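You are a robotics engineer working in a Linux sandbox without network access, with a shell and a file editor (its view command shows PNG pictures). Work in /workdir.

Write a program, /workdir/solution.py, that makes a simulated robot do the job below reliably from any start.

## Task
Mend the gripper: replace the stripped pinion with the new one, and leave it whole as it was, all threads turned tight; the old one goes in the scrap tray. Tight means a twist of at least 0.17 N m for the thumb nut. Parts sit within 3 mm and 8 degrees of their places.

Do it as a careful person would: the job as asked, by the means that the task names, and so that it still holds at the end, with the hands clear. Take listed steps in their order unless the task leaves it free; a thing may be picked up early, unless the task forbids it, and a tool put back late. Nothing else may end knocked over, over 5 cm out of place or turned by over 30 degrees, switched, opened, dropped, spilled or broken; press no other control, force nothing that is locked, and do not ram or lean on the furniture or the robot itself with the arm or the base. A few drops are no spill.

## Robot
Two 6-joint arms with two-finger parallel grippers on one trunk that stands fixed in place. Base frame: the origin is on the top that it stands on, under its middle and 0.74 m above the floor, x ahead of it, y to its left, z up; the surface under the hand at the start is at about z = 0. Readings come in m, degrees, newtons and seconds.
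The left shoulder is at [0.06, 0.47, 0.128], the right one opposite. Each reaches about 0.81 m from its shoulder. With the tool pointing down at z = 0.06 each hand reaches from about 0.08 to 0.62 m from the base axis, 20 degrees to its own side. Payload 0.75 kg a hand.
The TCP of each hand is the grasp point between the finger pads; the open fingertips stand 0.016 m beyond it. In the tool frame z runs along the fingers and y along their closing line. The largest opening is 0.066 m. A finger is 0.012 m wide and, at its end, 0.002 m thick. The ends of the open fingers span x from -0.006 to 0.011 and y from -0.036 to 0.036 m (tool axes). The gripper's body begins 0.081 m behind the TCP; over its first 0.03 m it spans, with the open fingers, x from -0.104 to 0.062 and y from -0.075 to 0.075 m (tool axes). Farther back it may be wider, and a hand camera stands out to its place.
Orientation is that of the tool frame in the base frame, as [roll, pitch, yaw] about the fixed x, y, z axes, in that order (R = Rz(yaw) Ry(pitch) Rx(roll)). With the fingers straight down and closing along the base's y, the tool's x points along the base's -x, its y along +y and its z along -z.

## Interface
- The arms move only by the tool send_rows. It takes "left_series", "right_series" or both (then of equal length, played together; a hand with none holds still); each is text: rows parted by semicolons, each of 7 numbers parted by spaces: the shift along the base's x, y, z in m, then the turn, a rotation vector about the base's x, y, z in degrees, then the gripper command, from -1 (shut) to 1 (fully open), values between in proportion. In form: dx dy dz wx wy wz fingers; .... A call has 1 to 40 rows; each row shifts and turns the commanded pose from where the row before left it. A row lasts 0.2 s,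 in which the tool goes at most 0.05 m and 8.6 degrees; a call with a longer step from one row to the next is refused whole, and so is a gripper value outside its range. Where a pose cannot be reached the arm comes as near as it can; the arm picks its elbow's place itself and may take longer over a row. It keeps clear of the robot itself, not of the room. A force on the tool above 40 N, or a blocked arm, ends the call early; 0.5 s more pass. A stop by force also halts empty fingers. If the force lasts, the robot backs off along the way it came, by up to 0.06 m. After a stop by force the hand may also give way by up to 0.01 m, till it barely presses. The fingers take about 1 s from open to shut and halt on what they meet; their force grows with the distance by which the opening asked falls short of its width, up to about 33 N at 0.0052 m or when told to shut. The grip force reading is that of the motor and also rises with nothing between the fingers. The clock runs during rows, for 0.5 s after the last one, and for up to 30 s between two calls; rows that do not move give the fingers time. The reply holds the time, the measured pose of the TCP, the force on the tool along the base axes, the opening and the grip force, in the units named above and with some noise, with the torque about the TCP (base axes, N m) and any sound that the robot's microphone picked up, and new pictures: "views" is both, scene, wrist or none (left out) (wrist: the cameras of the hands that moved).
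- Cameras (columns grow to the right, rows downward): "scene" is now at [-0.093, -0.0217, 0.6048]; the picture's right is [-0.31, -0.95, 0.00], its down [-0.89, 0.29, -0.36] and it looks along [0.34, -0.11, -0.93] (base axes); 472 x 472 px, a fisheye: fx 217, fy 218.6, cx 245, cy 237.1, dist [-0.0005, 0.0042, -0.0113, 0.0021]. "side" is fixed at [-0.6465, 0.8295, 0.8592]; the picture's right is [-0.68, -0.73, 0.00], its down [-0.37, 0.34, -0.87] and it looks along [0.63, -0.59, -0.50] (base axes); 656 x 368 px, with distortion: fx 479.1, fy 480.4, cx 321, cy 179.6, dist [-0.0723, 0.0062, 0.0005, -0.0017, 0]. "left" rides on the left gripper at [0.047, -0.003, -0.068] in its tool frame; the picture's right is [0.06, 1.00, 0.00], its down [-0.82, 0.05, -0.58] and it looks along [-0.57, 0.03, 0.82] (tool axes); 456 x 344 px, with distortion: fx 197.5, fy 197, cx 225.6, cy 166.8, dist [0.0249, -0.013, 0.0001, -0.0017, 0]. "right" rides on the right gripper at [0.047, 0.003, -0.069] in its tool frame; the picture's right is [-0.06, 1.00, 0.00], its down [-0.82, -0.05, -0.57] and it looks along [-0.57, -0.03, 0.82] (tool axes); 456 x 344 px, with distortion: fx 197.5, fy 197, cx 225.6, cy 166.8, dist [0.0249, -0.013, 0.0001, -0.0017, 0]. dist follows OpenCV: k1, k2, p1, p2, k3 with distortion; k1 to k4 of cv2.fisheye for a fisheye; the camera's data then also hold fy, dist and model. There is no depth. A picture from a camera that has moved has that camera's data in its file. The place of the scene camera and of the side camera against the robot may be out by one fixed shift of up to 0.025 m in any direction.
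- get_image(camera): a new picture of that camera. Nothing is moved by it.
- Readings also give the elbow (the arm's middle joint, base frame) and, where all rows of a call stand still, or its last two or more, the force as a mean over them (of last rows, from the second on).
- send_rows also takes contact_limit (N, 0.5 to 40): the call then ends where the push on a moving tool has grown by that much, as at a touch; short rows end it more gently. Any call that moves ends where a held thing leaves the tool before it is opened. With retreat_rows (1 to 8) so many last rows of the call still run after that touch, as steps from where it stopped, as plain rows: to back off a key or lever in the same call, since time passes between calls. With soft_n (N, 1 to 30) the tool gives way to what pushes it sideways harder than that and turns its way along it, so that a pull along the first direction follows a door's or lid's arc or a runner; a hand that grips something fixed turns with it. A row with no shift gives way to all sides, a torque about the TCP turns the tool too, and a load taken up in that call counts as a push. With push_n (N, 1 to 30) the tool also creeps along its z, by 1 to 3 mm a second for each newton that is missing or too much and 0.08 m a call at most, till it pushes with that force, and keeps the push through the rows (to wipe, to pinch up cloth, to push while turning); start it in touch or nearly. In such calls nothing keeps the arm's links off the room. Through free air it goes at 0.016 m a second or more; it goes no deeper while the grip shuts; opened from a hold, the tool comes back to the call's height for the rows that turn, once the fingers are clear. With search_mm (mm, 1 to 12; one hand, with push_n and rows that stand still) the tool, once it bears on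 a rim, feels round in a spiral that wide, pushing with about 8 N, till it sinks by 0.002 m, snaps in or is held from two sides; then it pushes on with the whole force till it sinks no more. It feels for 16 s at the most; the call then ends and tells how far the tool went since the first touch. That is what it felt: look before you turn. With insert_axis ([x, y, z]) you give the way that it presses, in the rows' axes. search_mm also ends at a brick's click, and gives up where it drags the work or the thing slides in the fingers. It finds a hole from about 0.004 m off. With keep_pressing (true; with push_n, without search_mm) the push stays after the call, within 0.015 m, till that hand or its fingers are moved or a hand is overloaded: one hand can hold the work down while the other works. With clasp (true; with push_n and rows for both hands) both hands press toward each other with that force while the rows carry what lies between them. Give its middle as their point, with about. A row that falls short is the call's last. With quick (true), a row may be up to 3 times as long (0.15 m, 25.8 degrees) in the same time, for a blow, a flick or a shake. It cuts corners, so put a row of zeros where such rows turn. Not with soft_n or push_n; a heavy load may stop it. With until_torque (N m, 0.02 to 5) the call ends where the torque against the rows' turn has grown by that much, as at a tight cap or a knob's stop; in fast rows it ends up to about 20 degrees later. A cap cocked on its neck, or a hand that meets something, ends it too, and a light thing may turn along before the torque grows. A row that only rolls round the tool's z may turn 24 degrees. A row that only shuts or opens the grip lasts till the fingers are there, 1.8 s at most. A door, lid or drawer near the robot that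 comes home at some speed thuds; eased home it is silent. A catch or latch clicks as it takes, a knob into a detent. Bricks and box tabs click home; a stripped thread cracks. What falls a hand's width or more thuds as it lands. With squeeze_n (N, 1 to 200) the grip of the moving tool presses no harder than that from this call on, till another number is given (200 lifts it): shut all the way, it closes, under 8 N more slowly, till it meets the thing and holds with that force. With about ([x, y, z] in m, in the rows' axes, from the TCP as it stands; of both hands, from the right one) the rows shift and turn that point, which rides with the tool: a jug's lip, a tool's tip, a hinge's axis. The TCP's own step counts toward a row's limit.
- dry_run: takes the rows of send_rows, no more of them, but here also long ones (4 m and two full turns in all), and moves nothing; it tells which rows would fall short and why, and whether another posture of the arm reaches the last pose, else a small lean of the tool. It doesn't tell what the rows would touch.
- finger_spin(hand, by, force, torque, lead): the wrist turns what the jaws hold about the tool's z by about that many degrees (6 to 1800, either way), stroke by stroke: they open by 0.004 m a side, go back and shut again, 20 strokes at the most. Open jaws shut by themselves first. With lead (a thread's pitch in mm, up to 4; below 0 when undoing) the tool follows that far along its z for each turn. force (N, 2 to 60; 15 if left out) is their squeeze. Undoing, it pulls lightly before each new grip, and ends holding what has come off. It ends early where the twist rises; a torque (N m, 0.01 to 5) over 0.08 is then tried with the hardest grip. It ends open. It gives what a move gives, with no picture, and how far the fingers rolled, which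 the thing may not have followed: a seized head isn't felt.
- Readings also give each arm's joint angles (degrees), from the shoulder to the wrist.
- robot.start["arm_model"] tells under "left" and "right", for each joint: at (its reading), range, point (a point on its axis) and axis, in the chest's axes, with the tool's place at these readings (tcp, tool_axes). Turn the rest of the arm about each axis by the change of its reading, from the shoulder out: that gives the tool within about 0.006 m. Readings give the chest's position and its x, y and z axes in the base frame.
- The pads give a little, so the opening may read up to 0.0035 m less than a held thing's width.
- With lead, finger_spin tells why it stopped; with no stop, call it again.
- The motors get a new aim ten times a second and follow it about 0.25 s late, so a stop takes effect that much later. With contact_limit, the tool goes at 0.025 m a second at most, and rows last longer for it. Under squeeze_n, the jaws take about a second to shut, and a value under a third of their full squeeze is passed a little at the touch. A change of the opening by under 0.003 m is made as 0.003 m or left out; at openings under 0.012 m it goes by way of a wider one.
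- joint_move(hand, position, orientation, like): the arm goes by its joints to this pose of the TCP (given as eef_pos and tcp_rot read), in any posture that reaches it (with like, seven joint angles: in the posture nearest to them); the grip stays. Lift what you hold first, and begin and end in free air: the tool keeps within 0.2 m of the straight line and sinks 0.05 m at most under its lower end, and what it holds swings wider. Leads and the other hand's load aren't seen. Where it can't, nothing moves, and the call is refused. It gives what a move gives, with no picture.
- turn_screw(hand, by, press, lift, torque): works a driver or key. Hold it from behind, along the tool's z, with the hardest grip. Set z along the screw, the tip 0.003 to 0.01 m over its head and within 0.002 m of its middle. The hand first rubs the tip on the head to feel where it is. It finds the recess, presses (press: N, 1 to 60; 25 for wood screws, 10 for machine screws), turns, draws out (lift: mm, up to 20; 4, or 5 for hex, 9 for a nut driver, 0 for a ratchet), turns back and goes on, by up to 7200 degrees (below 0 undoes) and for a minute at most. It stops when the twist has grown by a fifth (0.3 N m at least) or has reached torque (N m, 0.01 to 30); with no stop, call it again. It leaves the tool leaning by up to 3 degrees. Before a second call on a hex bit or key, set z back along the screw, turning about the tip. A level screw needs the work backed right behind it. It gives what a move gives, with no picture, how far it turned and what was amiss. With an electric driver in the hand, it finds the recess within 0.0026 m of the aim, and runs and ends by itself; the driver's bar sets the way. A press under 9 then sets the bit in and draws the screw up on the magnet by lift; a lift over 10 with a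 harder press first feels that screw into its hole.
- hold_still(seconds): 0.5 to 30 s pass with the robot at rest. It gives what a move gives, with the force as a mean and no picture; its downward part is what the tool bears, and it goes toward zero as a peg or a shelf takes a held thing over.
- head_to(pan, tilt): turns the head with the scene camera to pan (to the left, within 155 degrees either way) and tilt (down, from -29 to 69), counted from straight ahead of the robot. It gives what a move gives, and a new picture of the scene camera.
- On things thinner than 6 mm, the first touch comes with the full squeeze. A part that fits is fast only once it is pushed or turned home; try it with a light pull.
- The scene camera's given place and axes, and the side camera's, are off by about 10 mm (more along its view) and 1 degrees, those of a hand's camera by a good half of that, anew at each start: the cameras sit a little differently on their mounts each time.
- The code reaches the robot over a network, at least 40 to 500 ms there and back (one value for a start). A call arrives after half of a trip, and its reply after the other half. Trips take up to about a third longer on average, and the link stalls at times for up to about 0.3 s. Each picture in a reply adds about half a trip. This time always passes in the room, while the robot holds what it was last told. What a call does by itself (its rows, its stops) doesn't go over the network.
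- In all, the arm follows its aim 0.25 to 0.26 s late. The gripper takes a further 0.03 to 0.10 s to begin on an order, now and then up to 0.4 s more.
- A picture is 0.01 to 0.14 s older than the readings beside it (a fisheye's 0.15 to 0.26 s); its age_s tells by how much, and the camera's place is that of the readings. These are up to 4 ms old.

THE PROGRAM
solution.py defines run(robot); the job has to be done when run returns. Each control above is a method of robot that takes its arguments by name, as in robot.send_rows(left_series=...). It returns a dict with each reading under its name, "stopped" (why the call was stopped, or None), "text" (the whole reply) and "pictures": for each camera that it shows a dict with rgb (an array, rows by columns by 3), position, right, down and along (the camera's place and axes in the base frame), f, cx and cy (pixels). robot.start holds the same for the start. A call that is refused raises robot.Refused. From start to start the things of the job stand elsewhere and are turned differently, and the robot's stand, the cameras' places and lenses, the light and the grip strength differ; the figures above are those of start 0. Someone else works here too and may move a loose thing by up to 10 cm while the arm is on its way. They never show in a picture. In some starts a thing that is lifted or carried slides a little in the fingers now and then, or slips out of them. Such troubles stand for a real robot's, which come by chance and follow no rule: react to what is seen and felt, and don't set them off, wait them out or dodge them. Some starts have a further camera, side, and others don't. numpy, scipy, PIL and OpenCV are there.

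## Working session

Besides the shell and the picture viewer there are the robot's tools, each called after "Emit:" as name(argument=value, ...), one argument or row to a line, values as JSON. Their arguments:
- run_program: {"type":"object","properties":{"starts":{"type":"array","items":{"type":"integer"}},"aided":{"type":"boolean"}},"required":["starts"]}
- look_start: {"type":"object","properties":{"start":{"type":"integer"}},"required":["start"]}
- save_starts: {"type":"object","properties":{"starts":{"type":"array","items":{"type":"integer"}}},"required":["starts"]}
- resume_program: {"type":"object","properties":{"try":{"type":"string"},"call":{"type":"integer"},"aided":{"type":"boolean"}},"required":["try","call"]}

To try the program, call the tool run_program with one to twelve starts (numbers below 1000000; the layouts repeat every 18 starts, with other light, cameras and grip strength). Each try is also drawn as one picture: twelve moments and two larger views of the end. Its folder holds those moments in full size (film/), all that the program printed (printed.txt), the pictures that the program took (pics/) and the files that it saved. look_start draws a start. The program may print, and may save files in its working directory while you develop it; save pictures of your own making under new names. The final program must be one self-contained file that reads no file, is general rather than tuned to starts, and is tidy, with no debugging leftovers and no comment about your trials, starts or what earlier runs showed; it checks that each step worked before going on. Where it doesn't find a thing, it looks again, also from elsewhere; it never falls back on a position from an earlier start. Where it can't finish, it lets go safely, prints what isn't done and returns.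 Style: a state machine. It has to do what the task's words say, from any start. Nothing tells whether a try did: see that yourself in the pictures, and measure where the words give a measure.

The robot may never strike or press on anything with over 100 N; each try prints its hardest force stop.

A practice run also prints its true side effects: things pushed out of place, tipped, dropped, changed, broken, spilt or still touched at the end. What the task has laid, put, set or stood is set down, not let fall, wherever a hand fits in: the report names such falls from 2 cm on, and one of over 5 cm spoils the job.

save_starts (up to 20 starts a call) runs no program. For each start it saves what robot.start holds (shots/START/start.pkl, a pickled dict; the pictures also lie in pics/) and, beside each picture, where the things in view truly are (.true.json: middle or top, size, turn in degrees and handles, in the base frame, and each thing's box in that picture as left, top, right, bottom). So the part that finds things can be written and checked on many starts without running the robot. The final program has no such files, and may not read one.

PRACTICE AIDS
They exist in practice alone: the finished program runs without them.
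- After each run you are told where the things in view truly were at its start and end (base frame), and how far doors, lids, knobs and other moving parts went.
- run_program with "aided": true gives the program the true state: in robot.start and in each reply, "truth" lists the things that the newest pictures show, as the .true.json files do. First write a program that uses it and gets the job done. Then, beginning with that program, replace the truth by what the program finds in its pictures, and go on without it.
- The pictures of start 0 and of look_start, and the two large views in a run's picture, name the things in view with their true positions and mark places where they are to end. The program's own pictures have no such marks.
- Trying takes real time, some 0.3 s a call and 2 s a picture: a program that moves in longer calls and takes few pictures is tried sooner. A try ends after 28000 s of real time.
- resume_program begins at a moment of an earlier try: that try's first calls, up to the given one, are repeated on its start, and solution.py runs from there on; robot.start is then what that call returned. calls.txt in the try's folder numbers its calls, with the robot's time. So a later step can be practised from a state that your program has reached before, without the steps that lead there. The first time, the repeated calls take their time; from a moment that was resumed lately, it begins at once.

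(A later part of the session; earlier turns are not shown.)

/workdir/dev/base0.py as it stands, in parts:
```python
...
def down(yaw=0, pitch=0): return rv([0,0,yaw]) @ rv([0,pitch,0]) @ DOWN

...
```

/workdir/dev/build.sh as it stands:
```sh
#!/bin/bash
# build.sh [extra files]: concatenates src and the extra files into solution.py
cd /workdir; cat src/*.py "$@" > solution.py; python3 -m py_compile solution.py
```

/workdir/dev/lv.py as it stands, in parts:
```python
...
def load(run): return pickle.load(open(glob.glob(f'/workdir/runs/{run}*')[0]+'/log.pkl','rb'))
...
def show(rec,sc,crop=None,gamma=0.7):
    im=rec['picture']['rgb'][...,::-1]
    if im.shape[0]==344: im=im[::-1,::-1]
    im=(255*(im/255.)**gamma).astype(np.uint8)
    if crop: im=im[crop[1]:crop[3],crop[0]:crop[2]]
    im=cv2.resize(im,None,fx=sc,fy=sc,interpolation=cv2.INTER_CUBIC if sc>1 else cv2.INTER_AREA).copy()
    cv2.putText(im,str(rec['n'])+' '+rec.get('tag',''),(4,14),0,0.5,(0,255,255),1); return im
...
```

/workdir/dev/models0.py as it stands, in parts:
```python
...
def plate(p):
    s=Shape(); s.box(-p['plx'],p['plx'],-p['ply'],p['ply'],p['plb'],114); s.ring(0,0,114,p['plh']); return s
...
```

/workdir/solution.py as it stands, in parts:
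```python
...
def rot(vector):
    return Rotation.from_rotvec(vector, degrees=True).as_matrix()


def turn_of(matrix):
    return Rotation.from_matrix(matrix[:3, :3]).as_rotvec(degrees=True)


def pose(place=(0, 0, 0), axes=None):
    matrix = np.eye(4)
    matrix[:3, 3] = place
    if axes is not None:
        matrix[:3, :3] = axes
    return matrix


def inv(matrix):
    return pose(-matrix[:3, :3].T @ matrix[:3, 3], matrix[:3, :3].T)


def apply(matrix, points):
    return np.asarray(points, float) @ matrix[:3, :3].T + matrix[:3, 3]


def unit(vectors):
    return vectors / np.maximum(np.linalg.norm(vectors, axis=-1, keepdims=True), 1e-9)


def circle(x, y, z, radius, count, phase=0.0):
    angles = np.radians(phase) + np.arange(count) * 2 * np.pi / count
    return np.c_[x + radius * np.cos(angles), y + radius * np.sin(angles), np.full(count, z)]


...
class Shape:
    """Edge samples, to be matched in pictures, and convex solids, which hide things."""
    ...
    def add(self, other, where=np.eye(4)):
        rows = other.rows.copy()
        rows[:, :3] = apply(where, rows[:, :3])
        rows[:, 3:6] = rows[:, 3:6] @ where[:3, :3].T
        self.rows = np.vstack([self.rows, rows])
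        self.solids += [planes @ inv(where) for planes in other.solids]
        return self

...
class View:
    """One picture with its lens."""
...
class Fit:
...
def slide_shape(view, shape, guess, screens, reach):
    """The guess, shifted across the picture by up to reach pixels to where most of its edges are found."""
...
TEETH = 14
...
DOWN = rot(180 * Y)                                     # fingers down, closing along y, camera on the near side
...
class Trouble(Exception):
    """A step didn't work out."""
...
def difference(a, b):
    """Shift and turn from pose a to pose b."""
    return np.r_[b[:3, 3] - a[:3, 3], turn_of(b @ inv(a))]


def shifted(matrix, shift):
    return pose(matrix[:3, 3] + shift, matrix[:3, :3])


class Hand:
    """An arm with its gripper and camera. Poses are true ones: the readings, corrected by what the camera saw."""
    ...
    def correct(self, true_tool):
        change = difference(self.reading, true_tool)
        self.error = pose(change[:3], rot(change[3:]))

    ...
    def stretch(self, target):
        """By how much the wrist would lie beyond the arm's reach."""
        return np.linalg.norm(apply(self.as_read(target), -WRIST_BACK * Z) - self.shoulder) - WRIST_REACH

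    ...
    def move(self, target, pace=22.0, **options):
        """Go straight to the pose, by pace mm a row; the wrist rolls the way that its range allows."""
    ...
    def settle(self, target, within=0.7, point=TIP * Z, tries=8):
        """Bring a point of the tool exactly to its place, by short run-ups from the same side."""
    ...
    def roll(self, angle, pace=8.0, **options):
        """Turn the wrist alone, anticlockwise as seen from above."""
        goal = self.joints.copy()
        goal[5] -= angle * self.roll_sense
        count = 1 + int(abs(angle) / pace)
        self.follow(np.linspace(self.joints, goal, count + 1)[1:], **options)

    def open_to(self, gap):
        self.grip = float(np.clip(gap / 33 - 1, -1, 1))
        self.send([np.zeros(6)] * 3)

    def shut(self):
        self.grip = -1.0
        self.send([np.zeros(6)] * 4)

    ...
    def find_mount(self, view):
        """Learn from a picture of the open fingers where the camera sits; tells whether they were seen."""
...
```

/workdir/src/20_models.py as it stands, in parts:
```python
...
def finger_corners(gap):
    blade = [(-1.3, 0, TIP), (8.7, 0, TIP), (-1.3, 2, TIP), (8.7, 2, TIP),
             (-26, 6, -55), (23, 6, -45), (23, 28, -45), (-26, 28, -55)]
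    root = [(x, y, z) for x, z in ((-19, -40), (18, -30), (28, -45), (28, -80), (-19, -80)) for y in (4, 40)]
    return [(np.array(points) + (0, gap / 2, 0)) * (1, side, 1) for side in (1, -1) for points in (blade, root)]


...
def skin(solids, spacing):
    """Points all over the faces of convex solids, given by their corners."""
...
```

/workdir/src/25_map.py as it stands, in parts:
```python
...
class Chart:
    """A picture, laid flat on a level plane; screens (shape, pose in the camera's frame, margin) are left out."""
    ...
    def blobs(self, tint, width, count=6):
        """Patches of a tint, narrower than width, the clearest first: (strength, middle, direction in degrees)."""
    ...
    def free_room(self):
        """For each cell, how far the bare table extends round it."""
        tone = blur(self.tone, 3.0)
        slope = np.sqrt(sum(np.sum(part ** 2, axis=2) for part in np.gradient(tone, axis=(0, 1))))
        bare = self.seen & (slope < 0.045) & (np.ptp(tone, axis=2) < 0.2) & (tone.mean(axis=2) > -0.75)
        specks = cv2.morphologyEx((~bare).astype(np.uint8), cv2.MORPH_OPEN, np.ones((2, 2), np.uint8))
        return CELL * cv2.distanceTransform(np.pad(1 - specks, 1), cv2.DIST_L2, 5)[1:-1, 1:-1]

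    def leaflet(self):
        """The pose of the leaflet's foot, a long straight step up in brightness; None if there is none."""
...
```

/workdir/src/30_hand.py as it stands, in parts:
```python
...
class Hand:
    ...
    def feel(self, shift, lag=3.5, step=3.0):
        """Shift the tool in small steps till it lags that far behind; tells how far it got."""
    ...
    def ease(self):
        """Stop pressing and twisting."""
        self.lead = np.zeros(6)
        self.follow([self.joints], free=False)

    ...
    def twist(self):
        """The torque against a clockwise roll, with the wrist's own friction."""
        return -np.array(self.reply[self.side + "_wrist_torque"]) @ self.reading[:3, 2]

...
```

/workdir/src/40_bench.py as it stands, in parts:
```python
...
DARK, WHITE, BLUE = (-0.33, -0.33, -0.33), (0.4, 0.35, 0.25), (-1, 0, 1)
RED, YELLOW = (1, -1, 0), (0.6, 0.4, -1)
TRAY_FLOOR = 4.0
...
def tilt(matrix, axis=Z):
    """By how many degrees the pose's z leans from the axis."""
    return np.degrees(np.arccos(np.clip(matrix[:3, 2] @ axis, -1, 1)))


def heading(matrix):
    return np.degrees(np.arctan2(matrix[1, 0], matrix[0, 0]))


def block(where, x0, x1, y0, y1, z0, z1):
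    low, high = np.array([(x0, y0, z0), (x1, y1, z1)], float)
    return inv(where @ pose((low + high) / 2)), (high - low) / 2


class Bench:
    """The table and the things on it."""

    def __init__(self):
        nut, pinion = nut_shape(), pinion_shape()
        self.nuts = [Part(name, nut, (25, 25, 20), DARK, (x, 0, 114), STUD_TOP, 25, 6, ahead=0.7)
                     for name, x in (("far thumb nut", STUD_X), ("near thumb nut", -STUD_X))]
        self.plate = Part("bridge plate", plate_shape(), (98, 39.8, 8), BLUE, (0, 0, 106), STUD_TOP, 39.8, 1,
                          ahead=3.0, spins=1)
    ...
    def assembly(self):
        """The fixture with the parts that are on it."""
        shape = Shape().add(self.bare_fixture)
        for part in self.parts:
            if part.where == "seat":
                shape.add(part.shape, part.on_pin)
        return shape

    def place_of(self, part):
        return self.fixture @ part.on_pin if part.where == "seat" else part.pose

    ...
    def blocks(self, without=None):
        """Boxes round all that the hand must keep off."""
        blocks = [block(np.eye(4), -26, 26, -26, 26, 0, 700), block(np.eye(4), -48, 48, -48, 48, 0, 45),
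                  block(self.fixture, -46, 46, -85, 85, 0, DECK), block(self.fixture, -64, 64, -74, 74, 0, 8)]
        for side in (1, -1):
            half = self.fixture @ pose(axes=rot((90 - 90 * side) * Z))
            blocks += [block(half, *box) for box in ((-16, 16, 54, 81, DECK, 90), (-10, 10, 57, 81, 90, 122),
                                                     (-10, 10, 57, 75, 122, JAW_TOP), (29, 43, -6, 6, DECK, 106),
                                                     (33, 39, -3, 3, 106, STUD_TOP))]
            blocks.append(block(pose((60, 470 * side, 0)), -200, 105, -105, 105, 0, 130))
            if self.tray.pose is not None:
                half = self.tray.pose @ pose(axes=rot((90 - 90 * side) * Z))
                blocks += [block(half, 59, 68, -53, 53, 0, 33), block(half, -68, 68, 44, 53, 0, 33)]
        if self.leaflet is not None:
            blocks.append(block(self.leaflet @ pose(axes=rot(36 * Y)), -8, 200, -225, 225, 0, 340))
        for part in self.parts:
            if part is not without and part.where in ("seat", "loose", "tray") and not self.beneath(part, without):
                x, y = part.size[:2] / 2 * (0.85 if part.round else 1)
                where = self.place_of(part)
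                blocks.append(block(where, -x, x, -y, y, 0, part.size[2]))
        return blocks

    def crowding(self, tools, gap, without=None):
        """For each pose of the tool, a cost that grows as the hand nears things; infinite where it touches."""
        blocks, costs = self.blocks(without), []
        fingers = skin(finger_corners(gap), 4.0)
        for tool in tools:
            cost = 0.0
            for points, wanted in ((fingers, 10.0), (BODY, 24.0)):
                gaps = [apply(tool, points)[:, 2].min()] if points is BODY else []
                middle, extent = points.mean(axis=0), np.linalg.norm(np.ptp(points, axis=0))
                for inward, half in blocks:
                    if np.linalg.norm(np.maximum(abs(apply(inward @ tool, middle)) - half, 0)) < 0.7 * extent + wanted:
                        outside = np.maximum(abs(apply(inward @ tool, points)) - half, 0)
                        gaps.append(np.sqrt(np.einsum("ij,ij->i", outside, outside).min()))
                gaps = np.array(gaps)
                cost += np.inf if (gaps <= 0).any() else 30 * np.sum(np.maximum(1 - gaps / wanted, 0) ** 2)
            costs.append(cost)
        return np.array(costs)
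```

```bash
cd /workdir && export OPENBLAS_NUM_THREADS=1 && python3 - <<'E'
s=open('/workdir/src/40_bench.py').read()
s=s.replace("blocks = [block(np.eye(4), -26, 26, -26, 26, 0, 700), block(np.eye(4), -48, 48, -48, 48, 0, 45),","blocks = [block(pose(axes=rot(-13 * Y)), -24, 24, -24, 24, 0, 700), block(np.eye(4), -48, 48, -48, 48, 0, 45),")
a=s.index('    def crowding(')
s=s[:a]+'''    def crowding(self, tools, gap, without=None):
        """For each pose of the tool, a cost that grows as the hand nears things; infinite where it can't be."""
        blocks, costs = self.blocks(without), np.zeros(len(tools))
        for points, wanted in ((skin(finger_corners(gap), 4.0), 10.0), (BODY, 24.0)):
            middle = points.mean(axis=0)
            extent = np.linalg.norm(points - middle, axis=1).max()
            for index, tool in enumerate(tools):
                gaps = [apply(tool, points)[:, 2].min() if points is BODY else wanted]
                for inward, half in blocks:
                    if box_distance(apply(inward @ tool, [middle]), half) < extent + wanted:
                        gaps.append(box_distance(apply(inward @ tool, points), half))
                gaps = np.array(gaps)
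                costs[index] += np.inf if gaps.min() < -2.5 else 30 * np.sum(np.maximum(1 - gaps / wanted, 0) ** 2)
        return costs
'''
s=s.replace('''class Bench:''','''def box_distance(points, half):
    """The least distance of the points from a box about the origin; below zero inside it."""
    beyond = abs(points) - half
    return (np.linalg.norm(np.maximum(beyond, 0), axis=1) + np.minimum(beyond.max(axis=1), 0)).min()


class Bench:''')
open('/workdir/src/40_bench.py','w').write(s)
E
cat > src/50_eyes.py <<'E'


# ---------------------------------------------------------------- seeing

class Eyes:
    """Keeps the bench's picture of things, and the hands' poses, in line with what the cameras show."""

    def __init__(self, robot, bench):
        self.robot, self.bench = robot, bench
        self.scene = None                   # the newest picture of the head's camera
        self.scene_shift = np.zeros(3)      # by how much that camera's given place is out

    def overview(self, pan=0):
        self.scene = View(self.robot.head_to(pan=pan, tilt=69)["pictures"]["scene"])

    def scene_chart(self, height=0.0):
        camera = shifted(self.scene.given, self.scene_shift)
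        return Chart(self.scene, camera, height, self.fixture_screen(camera, 6))

    def fixture_screen(self, camera, margin):
        if self.bench.fixture is None:
            return []
        return [(self.bench.assembly(), inv(camera) @ self.bench.fixture, margin)]

    def find_fixture(self):
        """Find the fixture in the overview by its blue plate; tells whether it was seen."""
        shape, seen_from, fits = self.bench.assembly(), inv(self.scene.given), []
        for _, place, direction in self.scene_chart(114).blobs(BLUE, 60, 4):
            guess = seen_from @ pose((*place, 0), rot(((direction + 90) % 180 - 90) * Z))
            fits.append(fit_shape(self.scene, shape, guess, seen_from @ pose((*place, 90)), (1, 1, 6, 20, 20, 20),
                                  reaches=(4, 3, 2, 1.5)))
        best = max(fits, key=lambda fit: fit.support, default=None)
        if best is None or best.support < 0.38:
            return False
        found = self.scene.given @ best.pose
        middle = apply(found, 90 * Z)
        self.bench.fixture = pose((*middle[:2], 0), rot(heading(found) * Z))
        self.scene_shift = (90 - middle[2]) * Z
        return True

    def find_tray(self):
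        for strength, place, direction in self.scene_chart(20).blobs(RED, 130, 1):
            if strength > 0.4:
                self.bench.tray.pose = pose((*place, 0), rot(direction * Z))
                return True
        return False

    def find_leaflet(self):
        self.bench.leaflet = self.scene_chart().leaflet()

    def bare_table(self, chart):
        """Leave out of the chart what the leaflet covers."""
        if self.bench.leaflet is not None:
            x, y = np.moveaxis((CELLS - self.bench.leaflet[:2, 3]) @ self.bench.leaflet[:2, :2], -1, 0)
            chart.seen &= (x < -6) | (abs(y) > LEAFLET_WIDTH / 2 + 12 + 0.4 * x)
        chart.seen &= CELLS[..., 0] > -30
        return chart

    def hints(self, part):
        """Places in the overview that look like the part."""
        chart = self.bare_table(self.scene_chart(part.size[2] / 2))
        return [place for strength, place, _ in chart.blobs(part.tint, part.size[1] + 14, 5)
                if strength > 0.06 and not self.taken(place, part)]

    def taken(self, place, part):
        return any(other is not part and other.where in ("loose", "tray")
                   and np.linalg.norm(other.middle[:2] - place) < 14 for other in self.bench.parts)

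    def hand_screens(self, hand):
        held = [(part.shape, inv(hand.mount) @ part.hold, 2.0) for part in self.bench.parts if part.where == "hand"]
        return hand.screens() + held

    def track(self, hand, view, far_off=False):
        """Correct the hand's pose by how its camera sees the fixture; tells whether it was seen."""
        shape, screens = self.bench.assembly(), self.hand_screens(hand)
        guess, best = inv(hand.camera) @ self.bench.fixture, Fit(None)
        trials = [((0, 0, 0), 8), ((0, 0, 0), 24)]
        if far_off:
            trials += [(shift, 24) for radius in (30, 55) for shift in circle(0, 0, 0, radius, radius // 5)]
        for shift, reach in trials:
            moved = guess @ pose(shift)
            fit = fit_shape(view, shape, moved, inv(hand.mount), [3] * 3 + [12] * 3, screens,
                            (4, 3, 2, 1.5) if reach == 8 else (8, 6, 4, 3, 2, 1.5),
                            slide_shape(view, shape, moved, screens, reach))
            best = max(best, fit, key=lambda fit: fit.support * (fit.count > 120))
            if best.support > 0.5:
                break
        if best.support > 0.38:
            hand.correct(self.bench.fixture @ inv(best.pose) @ inv(hand.mount))
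        return best.support > 0.38

    def anchor(self, hand):
        """Let the hand's own readings say where the fixture stands, rather than the head's camera."""
        shift = -hand.error[:3, 3] * (1, 1, 0)
        hand.error = shifted(hand.error, shift)
        self.bench.fixture = shifted(self.bench.fixture, shift)
        self.scene_shift = self.scene_shift + shift

    def match(self, hand, view, thing, guess, sigma, reach, screens):
        """Fit a thing near its guessed pose; gives the fit and the pose that it means."""
        seen_from = inv(hand.camera)
        frame = seen_from @ pose(apply(guess, thing.size[2] / 2 * Z))
        start = slide_shape(view, thing.shape, seen_from @ guess, screens, reach) if reach else None
        fit = fit_shape(view, thing.shape, seen_from @ guess, frame, sigma, screens, start=start)
        return fit, hand.camera @ fit.pose

    def see_again(self, hand, view, thing, reach=12):
        """Look for a loose thing close to where it was; tells whether it is there."""
        screens = self.hand_screens(hand) + self.fixture_screen(hand.camera, 1.5)
        fit, found = self.match(hand, view, thing, thing.pose, (3, 3, 8, 12, 12, 4), reach, screens)
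        if fit.support > 0.45 and fit.count > 40:
            thing.pose = found
            return True
        return False

    def spot(self, hand, view, part):
        """Look for a loose part anywhere in the picture; tells whether it is there."""
        screens = self.hand_screens(hand) + self.fixture_screen(hand.camera, 2.5)
        chart = self.bare_table(Chart(view, hand.camera, part.size[2] / 2, screens))
        best = 0.5, None
        for _, place, direction in chart.blobs(part.tint, part.size[1] + 14, 4):
            if self.taken(place, part) or np.linalg.norm(place - hand.camera[:2, 3]) > 260:
                continue
            for guess in self.ways_to_lie(part, place, direction):
                fit, found = self.match(hand, view, part, guess, (6, 6, 10, 12, 12, 4), 6, screens)
                if fit.support > best[0] and fit.count > 60:
                    best = fit.support, found
                if best[0] > 0.72:
                    break
        if best[1] is not None:
            part.pose, part.where = best[1], "loose"
        return best[1] is not None

    @staticmethod
    def ways_to_lie(part, place, direction):
        if not part.round and part.pose is not None:
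            direction += 180 * round((heading(part.pose) - direction) / 180)
        spins = (0, 9, 17) if part.spins == TEETH else (0,)
        for lean in (np.zeros(3), *circle(0, 0, 0, 28, 8)):
            for spin in spins:
                height = part.size[2] / 2 + part.size[1] / 2 * np.sin(np.radians(np.linalg.norm(lean)))
                yield pose((*place, height), rot(lean) @ rot((direction + spin) * Z)) @ pose(-part.size[2] / 2 * Z)

    def see_on_pin(self, hand, view, part):
        """Measure how high a part sits on its pin; tells whether it is there."""
        others = Shape().add(self.bench.bare_fixture)
        screens = self.hand_screens(hand) + [(others, inv(hand.camera) @ self.bench.fixture, -0.3)]
        fits = [self.match(hand, view, part, shifted(self.bench.fixture @ part.on_pin, up * Z),
                           (1, 1, 3, 0.3, 0.3, 3), 0, screens) for up in (0, -2.5, 2.5)]
        fit, found = max(fits, key=lambda pair: pair[0].support)
        if fit.support > 0.4:
            part.rise = found[2, 3] - part.seat[2, 3]
        return fit.support > 0.4

    def see_hold(self, hand, view, part):
        """Measure how a part lies between the fingers; tells whether it was seen there."""
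        seen_from, screens = inv(hand.mount), hand.screens()
        frame = seen_from @ pose(apply(part.hold, part.size[2] / 2 * Z))
        guess, spin = seen_from @ part.hold, 6 if part.round else 1
        fits = [fit_shape(view, part.shape, guess, frame, (0.7, 3, spin, 2.5, 0.5, 2.5), screens, (3, 2, 1.5, 1.5))]
        if fits[0].support < 0.6:
            fits.append(fit_shape(view, part.shape, guess, frame, (1, 10, spin, 6, 0.7, 6), screens,
                                  start=slide_shape(view, part.shape, guess, screens, 16)))
        best = max(fits, key=lambda fit: fit.support)
        if best.support > 0.4:
            part.hold = hand.mount @ best.pose
        return best.support > 0.4
E
cat > src/60_job.py <<'E'


# ---------------------------------------------------------------- the job

TRANSIT = 205.0         # height of the TCP at which hand and load pass over the fixture
TIGHT = 0.26            # N m to which the nuts are turned
THREAD = 6.4            # height over its seat at which a nut meets the thread
YAWS = np.arange(-180, 180, 10)


def at_height(matrix, height):
    return shifted(matrix, (height - matrix[2, 3]) * Z)


def distance(a, b):
    """Between two poses, along the table."""
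    return np.linalg.norm(a[:2, 3] - b[:2, 3])


class Job:
    """The state machine. Each state is a method that does one step and returns the next state."""

    def __init__(self, robot):
        self.robot, self.bench = robot, Bench()
        self.eyes = Eyes(robot, self.bench)
        self.hands = [Hand(robot, side) for side in ("right", "left")]
        self.hand = None        # the hand at work; the other one keeps out of its way
        bench = self.bench
        self.plan = [*[(part, "loose") for part in (*bench.nuts, bench.plate, bench.bush)], (bench.old, "tray"),
                     *[(part, "seat") for part in (bench.new, bench.bush, bench.plate, *bench.nuts)]]
        self.setbacks = 0       # troubles in the present step

    @property
    def part(self):
        return self.plan[0][0]

    @property
    def goal(self):
        return self.plan[0][1]

    def run(self):
        state = self.survey
        while state:
            try:
                state = state()
            except (Trouble, self.robot.Refused) as trouble:
                print(f"{state.__name__}: {trouble}")
                self.setbacks += 1
                state = None

    # ------------------------------------------------------------ moving about

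    def rest(self, hand):
        if hand.tool[2, 3] < TRANSIT - 10:
            hand.move(at_height(hand.tool, TRANSIT), 15)
        hand.move(pose((250, np.sign(hand.shoulder[1]) * 430, 280), DOWN), 35)

    def travel(self, hand, goal):
        """Up, across and down, once the other hand has made way."""
        if self.hand not in (None, hand):
            self.rest(self.hand)
        self.hand = hand
        if distance(hand.tool, goal) > 20 or np.linalg.norm(difference(hand.tool, goal)[3:]) > 12:
            if hand.tool[2, 3] < TRANSIT - 10:
                hand.move(at_height(hand.tool, TRANSIT), 15)
            hand.move(at_height(goal, max(TRANSIT, goal[2, 3])), 30)
        if abs(hand.tool[2, 3] - goal[2, 3]) > 10 or distance(hand.tool, goal) > 3:
            hand.move(goal, 15)

    def nearest_hand(self, place):
        return min(self.hands, key=lambda hand: np.linalg.norm(hand.shoulder[:2] - place[:2]) - 70 * (hand is self.hand))

    def look(self):
        """A picture by the working hand, whose pose is put right by it if the fixture is near."""
        view = self.hand.look()
        if distance(self.hand.tool, self.bench.fixture) < 170:
            self.eyes.track(self.hand, view)
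        return view

    def look_at_fixture(self):
        view = self.hand.look()
        if not self.eyes.track(self.hand, view, far_off=True):
            raise Trouble("the fixture isn't seen")
        return view

    def best(self, hand, tools, costs, gap, part):
        """The index of the cheapest pose that the hand can take, and its cost; None if there is none."""
        costs = costs + self.bench.crowding(tools, gap, part)
        costs += [abs(heading(tool @ pose(axes=DOWN))) / 30 + 0.1 * tilt(tool, -Z) for tool in tools]
        for index in np.argsort(costs):
            if np.isfinite(costs[index]) and hand.reaches(tools[index]):
                return index, costs[index]
        return None, np.inf

    # ------------------------------------------------------------ states: getting to know the bench

    def survey(self):
        for hand in self.hands:
            self.rest(hand)
            hand.open_to(66)
            if not hand.find_mount(hand.look()):
                raise Trouble(f"the {hand.side} fingers aren't seen")
        for pan in (0, 25, -25):
            self.eyes.overview(pan)
            if self.eyes.find_fixture():
                return self.register
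        raise Trouble("the fixture isn't seen")

    def register(self):
        self.travel(self.hands[0], self.bench.fixture @ pose((-25, 0, TRANSIT + 5), DOWN))
        self.look_at_fixture()
        self.eyes.anchor(self.hand)
        self.eyes.find_leaflet()
        if not self.eyes.find_tray():
            raise Trouble("the scrap tray isn't seen")
        self.search(self.bench.new)
        return self.choose

    def search(self, part):
        """Find a loose part: where it last was, where the overview hints, in the fixture's shadow, then all over."""
        last = None if part.pose is None else part.middle[:2]
        for place in self.places_to_look(part, last):
            hand = self.nearest_hand(place)
            vantage = pose((place[0] + 5, place[1], TRANSIT - 25), DOWN)
            if hand.stretch(vantage) > 120 or self.bench.crowding([vantage], 66)[0] > 25:
                continue
            self.travel(hand, vantage)
            hand.open_to(66)
            view = self.look()
            if (part.where == "loose" and self.eyes.see_again(hand, view, part, 24)) or self.eyes.spot(hand, view, part):
                return
        raise Trouble(f"the {part.name} isn't found")

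    def places_to_look(self, part, last):
        if last is not None:
            yield last
            self.eyes.overview()
        fixture = self.bench.fixture[:2, 3]
        hints = self.eyes.hints(part)
        yield from hints[:2]
        yield fixture + (110, 40)
        yield from hints[2:]
        grid = [np.array((x, y), float) for x in (70, 180, 290, 400) for y in range(-320, 321, 160)]
        yield from sorted(grid, key=lambda place: np.linalg.norm(place - (fixture if last is None else last)))

    # ------------------------------------------------------------ states: taking a part

    def choose(self):
        if not self.plan:
            return self.finish
        return self.take_off if self.part.where == "seat" else self.pick_up

    def step_done(self):
        self.plan.pop(0)
        self.setbacks = 0
        return self.choose

    def choose_grip(self, part, hands):
        """The hand, and its pose in the part's frame."""
        where, best = self.bench.place_of(part), (np.inf, None, None)
        yaws = YAWS - heading(where) if part.round else (0, 180)
        for leans in ((0,), (-10, 10, -20, 20, -30, 30)) if part.where == "loose" else ((0,),):
            grips = [part.grip(yaw, lean) for lean in leans for yaw in yaws]
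            costs = np.repeat([0.4 * abs(lean) + 12 * bool(lean) for lean in leans], len(yaws))
            costs = costs + [0.2 * abs(tilt(where @ grip @ pose(axes=rot(90 * X))) - 90) for grip in grips]
            for hand in hands:
                index, cost = self.best(hand, [where @ grip for grip in grips], costs, part.opening, part)
                cost += 3 * (hand is not self.hand) + max(hand.stretch(where @ grips[0]) + 60, 0) / 6
                if cost < best[0]:
                    best = cost, hand, grips[index]
            if best[0] < 20:
                break
        if best[1] is None:
            raise Trouble(f"no hand can get at the {part.name}")
        return best[1:]

    def take_off(self):
        """Grip a part that is on the fixture."""
        part = self.part
        hand, grip = self.choose_grip(part, self.hands[:1])
        goal = self.bench.place_of(part) @ grip
        self.travel(hand, at_height(goal, max(goal[2, 3] + 35, 170)))
        hand.open_to(part.opening)
        if not self.eyes.see_on_pin(hand, self.look_at_fixture(), part):
            raise Trouble(f"the {part.name} isn't on its pin")
        for above in (18, 0):
            hand.move(shifted(goal, above * Z), 6)
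            self.look_at_fixture()
        if part in self.bench.nuts:
            return self.unscrew
        hand.settle(goal)
        self.shut_on(part)
        return self.lift

    def shut_on(self, part):
        """Shut the fingers, which centre the part between them, and check that they hold it."""
        hand, where = self.hand, self.bench.place_of(part)
        hand.shut()
        if not -3.8 < hand.gap - part.width < 1.5:
            raise Trouble(f"the fingers are {hand.gap:.0f} mm apart on the {part.name}")
        hold = inv(hand.tool) @ where
        up = unit(hold[:3, 2] * (1, 0, 1))
        along = unit(np.cross(Y, up)) * np.sign(hold[:3, 0] @ np.cross(Y, up)) if not part.round else hold[:3, 0]
        across = unit(np.cross(up, along))
        part.hold = pose(hold[:3, 3] * (1, 0, 1), np.c_[np.cross(across, up), across, up])

    def regrip_nut(self, nut, yaw):
        """Let go of a nut on its stud, swing the hand round to that heading, and take it anew."""
        hand = self.hand
        hand.ease()
        hand.open_to(nut.width + 9)
        hand.roll(yaw - self.stroke_heading())
        if not self.eyes.see_on_pin(hand, self.look_at_fixture(), nut):
            raise Trouble(f"the {nut.name} isn't on its stud")
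        hand.settle(self.bench.place_of(nut) @ nut.grip(yaw - heading(self.bench.fixture)), 0.9)
        self.shut_on(nut)

    def stroke_middle(self):
        """The heading of the hand half way through a stroke: as straight as the wrist's range lets it be."""
        reach = self.hand.tool[:2, 3] - self.hand.shoulder[:2]
        azimuth = np.degrees(np.arctan2(reach[1], reach[0]))
        return np.clip(0, azimuth - 68, azimuth + 68)

    def stroke_heading(self):
        middle = self.stroke_middle()
        return middle + (heading(self.hand.tool @ pose(axes=DOWN)) - middle + 180) % 360 - 180

    def unscrew(self):
        hand, nut = self.hand, self.part
        for _ in range(26):
            self.regrip_nut(nut, self.stroke_middle() - 90)
            hand.roll(180)
            if nut.rise > THREAD - 1.5 and hand.feel(7 * Z, lag=2.5, step=3.5) > 4.2:
                return self.lift
        raise Trouble(f"the {nut.name} doesn't come off")

    def pick_up(self):
        """Grip a loose part, looking at it anew at each stage of the way down."""
        part = self.part
        self.search(part)
        hand, grip = self.choose_grip(part, self.hands)
        self.travel(hand, shifted(part.pose @ grip, 90 * Z))
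        for rise, back in ((90, 0), (25, 20), (0, 18), (0, 0)):
            if rise < 90:
                hand.open_to(part.opening)
                hand.move(shifted(part.pose @ grip @ pose(-back * Z), rise * Z), 8 if rise else 5)
            was, seen_so = part.pose, inv(hand.camera) @ part.pose
            view = self.look()
            part.pose = hand.camera @ seen_so
            if not self.eyes.see_again(hand, view, part, 24 if rise == 90 else 12) or distance(was, part.pose) > 25:
                return self.pick_up
        hand.settle(part.pose @ grip, 0.9)
        self.shut_on(part)
        return self.lift

    def lift(self):
        hand, part = self.hand, self.part
        height = part.pin_top - apply(hand.tool, part.hold[:3, 3])[2] + 6 if part.where == "seat" else 9
        part.where = "hand"
        if hand.feel(height * Z, lag=7, step=6) < height - 7:
            raise Trouble(f"the {part.name} is stuck")
        hand.move(shifted(hand.tool, 20 * Z), 6)
        self.check_hold(self.look())
        return {"loose": self.park, "tray": self.scrap, "seat": self.fit}[self.goal]

    def check_hold(self, view):
        if self.hand.gap < self.part.width - 4.5 or not self.eyes.see_hold(self.hand, view, self.part):
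            raise Trouble(f"the {self.part.name} isn't held as it should be")

    # ------------------------------------------------------------ states: putting a part down

    def upright(self, part, place, yaws):
        """The part's pose at this place, standing, in the direction that suits the hand best; None if none does."""
        poses = [pose(place, rot(yaw * Z)) for yaw in yaws]
        index, _ = self.best(self.hand, [where @ inv(part.hold) for where in poses], 0, part.opening, part)
        return None if index is None else poses[index]

    def free_spot(self, part):
        """A pose on the bare table, near the fixture, with room for the part and the hand."""
        self.eyes.overview()
        room = self.eyes.scene_chart().free_room()
        for other in self.bench.parts:
            if other.where == "loose":
                room = np.minimum(room, np.linalg.norm(CELLS - other.middle[:2], axis=2) - other.size[0] / 2)
        from_shoulder = np.linalg.norm(CELLS - self.hand.shoulder[:2], axis=2)
        wanted = part.size[0] / 2 + 45
        cost = (np.linalg.norm(CELLS - self.bench.fixture[:2, 3], axis=2) + 25 * np.maximum(wanted - room, 0)
                + 3 * np.maximum(abs(from_shoulder - 350) - 100, 0) + 3 * np.maximum(110 - CELLS[..., 0], 0))
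        cost[room < wanted - 22] = np.inf
        for _ in range(40):
            place = CELLS[np.unravel_index(cost.argmin(), cost.shape)]
            where = self.upright(part, (*place, 0), YAWS[::3]) if np.isfinite(cost.min()) else None
            if where is not None and self.bench.crowding([where @ inv(part.hold)], part.opening, part)[0] < 4:
                return where
            cost[np.linalg.norm(CELLS - place, axis=2) < 25] = np.inf
        raise Trouble(f"there is no room for the {part.name}")

    def set_down(self, where):
        """Lower the held part till it stands, let go of it, and see it standing."""
        hand, part = self.hand, self.part
        self.travel(hand, shifted(where @ inv(part.hold), 45 * Z))
        self.check_hold(self.look())
        hand.move(shifted(where @ inv(part.hold), 14 * Z), 6)
        if hand.feel(-36 * Z) > 32:
            raise Trouble(f"nothing takes the weight of the {part.name}")
        part.pose, part.where = hand.tool @ part.hold, "loose"
        self.let_go(25)
        if not self.eyes.see_again(hand, self.look(), part):
            part.where = "lost"
            raise Trouble(f"the {part.name} isn't where it was put")

    def let_go(self, rise):
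        self.hand.ease()
        self.hand.open_to(self.part.opening - 2)
        self.hand.move(shifted(self.hand.tool, rise * Z), 5)

    def park(self):
        self.hand.move(at_height(self.hand.tool, TRANSIT), 12)
        self.set_down(self.free_spot(self.part))
        return self.step_done if self.goal == "loose" else self.choose

    def scrap(self):
        hand, part, tray = self.hand, self.part, self.bench.tray
        hand.move(at_height(hand.tool, TRANSIT), 12)
        for _ in range(4):
            self.eyes.overview()
            if not self.eyes.find_tray():
                continue
            where = self.upright(part, apply(tray.pose, TRAY_FLOOR * Z), YAWS)
            if where is None:
                raise Trouble("the hand can't get into the scrap tray")
            self.travel(hand, shifted(where @ inv(part.hold), 80 * Z))
            if self.eyes.see_again(hand, self.look(), tray, 30):
                self.set_down(pose(apply(tray.pose, TRAY_FLOOR * Z), where[:3, :3]))
                part.where = "tray"
                return self.step_done
        raise Trouble("the scrap tray isn't seen")

    def fit(self):
        """Put the held part on its pin and lower it as far as it goes."""
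        hand, part, fixture = self.hand, self.part, self.bench.fixture
        nut = part in self.bench.nuts
        rest = THREAD if nut else 0.0
        seat = self.upright(part, apply(fixture, part.seat[:3, 3]),
                            heading(fixture) + np.arange(part.spins) * 360 / part.spins)
        if seat is None or tilt(part.hold, -Z) > 9:
            return self.park
        self.travel(hand, at_height(seat @ inv(part.hold), TRANSIT - 15))
        for attempt in range(6):
            for above in (14, 3):
                self.check_hold(self.look_at_fixture())
                hand.move(at_height(seat, part.pin_top + above) @ inv(part.hold), 5)
            self.check_hold(self.look_at_fixture())
            hand.settle(at_height(seat, part.pin_top + 3) @ inv(part.hold), 0.5, part.hold[:3, 3])
            hand.feel(-(apply(hand.tool, part.hold[:3, 3])[2] - seat[2, 3] - rest + 8) * Z)
            self.check_hold(self.look_at_fixture())
            part.rise = apply(hand.tool, part.hold[:3, 3])[2] - seat[2, 3]
            if part.rise < rest + 1.8:
                part.where = "seat"
                return self.screw if nut else self.release
            hand.feel((part.pin_top + 5 - seat[2, 3] - part.rise) * Z, lag=7, step=6)
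        raise Trouble(f"the {part.name} doesn't go on")

    def release(self):
        hand, part = self.hand, self.part
        self.let_go(22)
        if not self.eyes.see_on_pin(hand, self.look_at_fixture(), part) or part.rise > 1.5:
            raise Trouble(f"the {part.name} isn't in its seat")
        part.rise = 0.0
        hand.move(at_height(hand.tool, TRANSIT), 10)
        return self.step_done

    def screw(self):
        """Run a nut down by half turns till it meets the plate."""
        hand, nut = self.hand, self.part
        hand.roll(self.stroke_middle() + 90 - self.stroke_heading())
        frictions = []
        for _ in range(30):
            step = 15 if nut.rise < 1.5 else 45
            for _ in range(180 // step):
                hand.roll(-step)
                frictions.append(hand.twist())
                self.friction = min(np.median(frictions), 0.1)
                if hand.twist() > self.friction + 0.09:
                    return self.tighten
            self.regrip_nut(nut, self.stroke_middle() + 90)
            hand.feel(-1.5 * Z)
        raise Trouble(f"the {nut.name} doesn't run down")

    def tighten(self):
        hand, nut = self.hand, self.part
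        for _ in range(3):
            self.regrip_nut(nut, self.stroke_middle() + 30)
            if nut.rise > 1.2:
                raise Trouble(f"the {nut.name} binds above its seat")
            for _ in range(25):
                hand.roll(-3)
                if hand.twist() > self.friction + TIGHT:
                    return self.release
        raise Trouble(f"the {nut.name} doesn't get tight")

    def finish(self):
        self.rest(self.hand)


def run(robot):
    Job(robot).run()
E
cat > dev/log.py <<'E'


# ---- dev logging
import pickle, time, traceback, functools
np.set_printoptions(precision=2, suppress=True, linewidth=200)
LOG = []
LOGF = open('log.txt', 'w')
NCALL = [0]
def note(*a):
    print(*a, file=LOGF, flush=True)
def _look2(self):
    reply = self.robot.get_image(camera=self.side)
    v = View(reply["pictures"][self.side])
    B = JOB[0].bench if JOB else None
    v.rec = dict(picture=reply["pictures"][self.side], side=self.side, reading=self.reading.copy(), error=self.error.copy(), mount=self.mount.copy(), gap=self.gap, truth=reply.get('truth'), t=self.reply['t'], fits=[], n=len(LOG), tag=STATE[0],
                 bench=None if B is None else dict(fixture=B.fixture, leaflet=B.leaflet, tray=B.tray.pose, parts=[(p.where, p.pose, p.rise, p.hold) for p in B.parts]))
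    LOG.append(v.rec)
    note('  look', len(LOG)-1, self.side, 't', self.reply['t'])
    if reply.get('truth'):
        note('    truth', [(t['name'][:9], [round(1000*c) for c in t['centre']], t.get('yaw'), t.get('tilt')) for t in reply['truth'] if 'centre' in t and t['name'].split()[-1] in ('nut', 'pinion', 'plate', 'bush', 'spacer')])
    return v
Hand.look = _look2
_take = Hand.take
def _take2(self, reply):
    _take(self, reply)
    s = self.side
    note('    t %.1f' % reply['t'], s[0], 'p', self.tool[:3, 3].round(1), 'r', turn_of(self.tool[:3, :3] @ DOWN.T).round(1), 'gap %.1f' % self.gap, 'gf', reply[s + '_grip_force'], 'F', reply[s + '_wrist_force'], 'tw %.2f' % self.twist(), 'q5', reply[s + '_joint angles'][6], (reply['stopped'] or '')[:150])
    extra = [l for l in reply['text'].split('\n') if not l.startswith(('t:', 'left_', 'right_', 'chest', 'head pan')) and 'joints allow' not in l and l.strip() and not l.startswith('stopped')]
    if extra: note('      TEXT', ' | '.join(extra))
Hand.take = _take2
def dump():
    pickle.dump(LOG, open('log.pkl', 'wb'))
JOB, STATE = [], ['']
_fit_shape = fit_shape
FITS = []
def fit_shape(view, shape, *a, **k):
    f = _fit_shape(view, shape, *a, **k); FITS.append(f); return f
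def _wrap_eye(name):
    f = getattr(Eyes, name)
    def g(self, hand, view, *a, **k):
        FITS.clear(); t0 = time.process_time()
        r = f(self, hand, view, *a, **k)
        part = a[0] if a and isinstance(a[0], Thing) else None
        sup = [(round(x.support, 2), x.count) for x in sorted(FITS, key=lambda x: -x.support)[:3]]
        if name == 'track': info = ('err', hand.error[:3, 3], turn_of(hand.error)); T = self.bench.fixture
        elif name == 'see_hold': info = ('hold', part.hold[:3, 3], turn_of(part.hold @ pose(axes=DOWN))); T = hand.tool @ part.hold
        elif name == 'see_on_pin': info = ('rise %.2f' % part.rise,); T = self.bench.fixture @ part.on_pin
        else: info = ('at', part.pose[:3, 3], 'tilt %.1f yaw %.1f' % (tilt(part.pose), heading(part.pose))) if part.pose is not None else (); T = part.pose
        note('   ', name, part.name if part else '', r, str(sup).replace('np.float64', ''), len(FITS), *info, '%.1fs' % (time.process_time() - t0))
        if T is not None: view.rec['fits'].append((name, part.name if part else 'fixture', r, inv(hand.camera) @ T))
        view.rec['tool'] = hand.tool
        return r
    setattr(Eyes, name, g)
for _n in ('track', 'see_again', 'spot', 'see_on_pin', 'see_hold'): _wrap_eye(_n)
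_overview = Eyes.overview
def _overview2(self, pan=0):
    pic = self.robot.head_to(pan=pan, tilt=69)["pictures"]["scene"]; self.scene = View(pic)
    LOG.append(dict(picture=pic, n=len(LOG), side='scene', tag=STATE[0], shift=self.scene_shift, fits=[])); note('  look', len(LOG)-1, 'scene')
Eyes.overview = _overview2
def _snapshot(job):
    B = job.bench
    return dict(t=max(h.reply['t'] for h in job.hands), state=STATE[0], hands=[dict(error=h.error, lead=h.lead.copy(), bias=h.bias.copy(), grip=h.grip, aim=h.aim, mount=h.mount) for h in job.hands],
                hand=None if job.hand is None else job.hands.index(job.hand), plan=[(B.parts.index(p), g) for p, g in job.plan], fixture=B.fixture, leaflet=B.leaflet, tray=B.tray.pose, shift=job.eyes.scene_shift,
                parts=[{k: v for k, v in vars(p).items() if k in ('where', 'pose', 'rise', 'hold')} for p in B.parts], extra={k: v for k, v in vars(job).items() if k in ('friction',)}, calls=NCALL[0])
SNAPS = []
def _wrap_state(name):
    f = getattr(Job, name)
    @functools.wraps(f)
    def g(self):
        STATE[0] = name; SNAPS.append(_snapshot(self))
        note('STATE', len(SNAPS)-1, name, self.plan[0][0].name if self.plan else '', self.plan[0][1] if self.plan else '', 't', SNAPS[-1]['t'], 'calls', NCALL[0])
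        try: return f(self)
        except Exception as e:
            note('TROUBLE', name, repr(e)); raise
    setattr(Job, name, g)
for _n in 'survey register take_off unscrew pick_up lift park scrap fit release screw tighten finish recover give_up inspect find turn_over mesh'.split():
    if hasattr(Job, _n): _wrap_state(_n)
class _Counting:
    def __init__(s, robot): s._r = robot
    def __getattr__(s, k):
        v = getattr(s._r, k)
        if k in ('start', 'Refused'): return v
        def g(**kw): NCALL[0] += 1; return v(**kw)
        return g
RESUME = None
def run(robot):
    t0 = time.time()
    try:
        job = Job(_Counting(robot)); JOB.append(job)
        if RESUME:
            s = pickle.load(open(f'/workdir/runs/{RESUME[0]}/snaps.pkl', 'rb'))[RESUME[1]]; B = job.bench
            for h, d in zip(job.hands, s['hands']): vars(h).update(d)
            for p, d in zip(B.parts, s['parts']): vars(p).update(d)
            job.hand = None if s['hand'] is None else job.hands[s['hand']]; job.plan = [(B.parts[i], g) for i, g in s['plan']]
            B.fixture, B.leaflet, B.tray.pose, job.eyes.scene_shift = s['fixture'], s['leaflet'], s['tray'], s['shift']; vars(job).update(s['extra'])
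            NCALL[0] += s['calls']; job.eyes.overview()
            job.survey = getattr(job, RESUME[2] if len(RESUME) > 2 else s['state'])
        job.run()
        print('left', len(job.plan), 'looks', len(LOG), 'calls', NCALL[0], 'real %.0f' % (time.time() - t0), 'cpu %.0f' % time.process_time())
    except Exception:
        note(traceback.format_exc()); print(traceback.format_exc()[-700:])
    finally:
        dump(); pickle.dump(SNAPS, open('snaps.pkl', 'wb'))
E
dev/build.sh dev/log.py && wc -l solution.py
```

```text
1551 solution.py
```

Emit:
run_program(
  starts=[7,13],
  aided=true,
)

```text
start 7: the program ran to its end; ended at 1394 s after 552 calls; force stops 0; side effects: none; picture: runs/015_start7/film.png
truly, at the start (base frame, m): new pinion middle [0.091, 0.22, 0.01], turned -128.0 degrees; bridge plate middle [0.14, 0.03, 0.11], turned -90.0 degrees; thumb nut middle [0.104, 0.03, 0.124], turned -90.0 degrees; thumb nut middle [0.176, 0.03, 0.124], turned -90.0 degrees; scrap tray top [0.119, -0.185, 0.004], turned -117.0 degrees; peg stand middle [0.16, 0.27, 0.012], turned -90.0 degrees; light switch rocker middle [0.586, -0.486, 0.453], turned to 7.0 degrees (shut -7.0, open 7.0); second light switch rocker middle [0.586, -0.513, 0.453], turned to 7.0 degrees (shut -7.0, open 7.0); leaflet middle [0.419, -0.015, 0.133], turned -77.0 degrees
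truly, at the end (base frame, m): new pinion middle [0.091, 0.22, 0.01], turned -128.0 degrees; brass bush middle [0.036, -0.101, 0.006], turned -90.0 degrees; bridge plate middle [0.266, -0.326, 0.004], turned -91.0 degrees; thumb nut middle [0.261, -0.213, 0.01], turned 137.0 degrees; thumb nut middle [0.266, -0.112, 0.01], turned -175.0 degrees; stripped pinion middle [0.14, 0.03, 0.084], turned -90.0 degrees; scrap tray top [0.119, -0.185, 0.004], turned -117.0 degrees; scrap tray middle [0.119, -0.185, 0.016], turned -117.0 degrees; leaflet middle [0.419, -0.015, 0.133], turned -77.0 degrees; peg stand middle [0.16, 0.27, 0.012], turned -90.0 degrees
truly, parts that move: light switch rocker turns from -7 (shut) to 7 (open) degrees: 7 at the start, 7 to 7 on the way, 7 at the end; second light switch rocker turns from -7 (shut) to 7 (open) degrees: 7 at the start, 7 to 7 on the way, 7 at the end
take_off: the stripped pinion isn't on its pin
left 6 looks 76 calls 552 real 808 cpu 19

start 13: the program ran to its end; ended at 685 s after 255 calls; force stops 0; side effects: gripper nut is still touched; picture: runs/015_start13/film.png
truly, at the start (base frame, m): new pinion middle [0.274, 0.192, 0.01], turned -156.0 degrees; bridge plate middle [0.19, -0.02, 0.11], turned -90.0 degrees; thumb nut middle [0.154, -0.02, 0.124], turned -90.0 degrees; thumb nut middle [0.226, -0.02, 0.124], turned -90.0 degrees; stripped pinion middle [0.19, -0.02, 0.084], turned -90.0 degrees; scrap tray top [0.104, -0.241, 0.004], turned -93.0 degrees; peg stand middle [0.21, 0.22, 0.012], turned -90.0 degrees; leaflet middle [0.497, -0.055, 0.133], turned -81.0 degrees; scrap tray middle [0.104, -0.241, 0.016], turned -93.0 degrees
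truly, at the end (base frame, m): new pinion middle [0.274, 0.192, 0.01], turned -156.0 degrees; bridge plate middle [0.19, -0.02, 0.11], turned -90.0 degrees; thumb nut middle [0.154, -0.02, 0.124], turned -90.0 degrees; thumb nut middle [0.226, -0.02, 0.131], turned -90.0 degrees; stripped pinion middle [0.19, -0.02, 0.084], turned -90.0 degrees; scrap tray top [0.104, -0.241, 0.004], turned -93.0 degrees; leaflet middle [0.497, -0.055, 0.133], turned -81.0 degrees; peg stand middle [0.21, 0.22, 0.012], turned -90.0 degrees; scrap tray middle [0.104, -0.241, 0.016], turned -93.0 degrees
truly, parts that move: light switch rocker turns from -7 (shut) to 7 (open) degrees: 7 at the start, 7 to 7 on the way, 7 at the end; second light switch rocker turns from -7 (shut) to 7 (open) degrees: 7 at the start, 7 to 7 on the way, 7 at the end
unscrew: the far thumb nut doesn't come off
left 10 looks 34 calls 255 real 407 cpu 11
```

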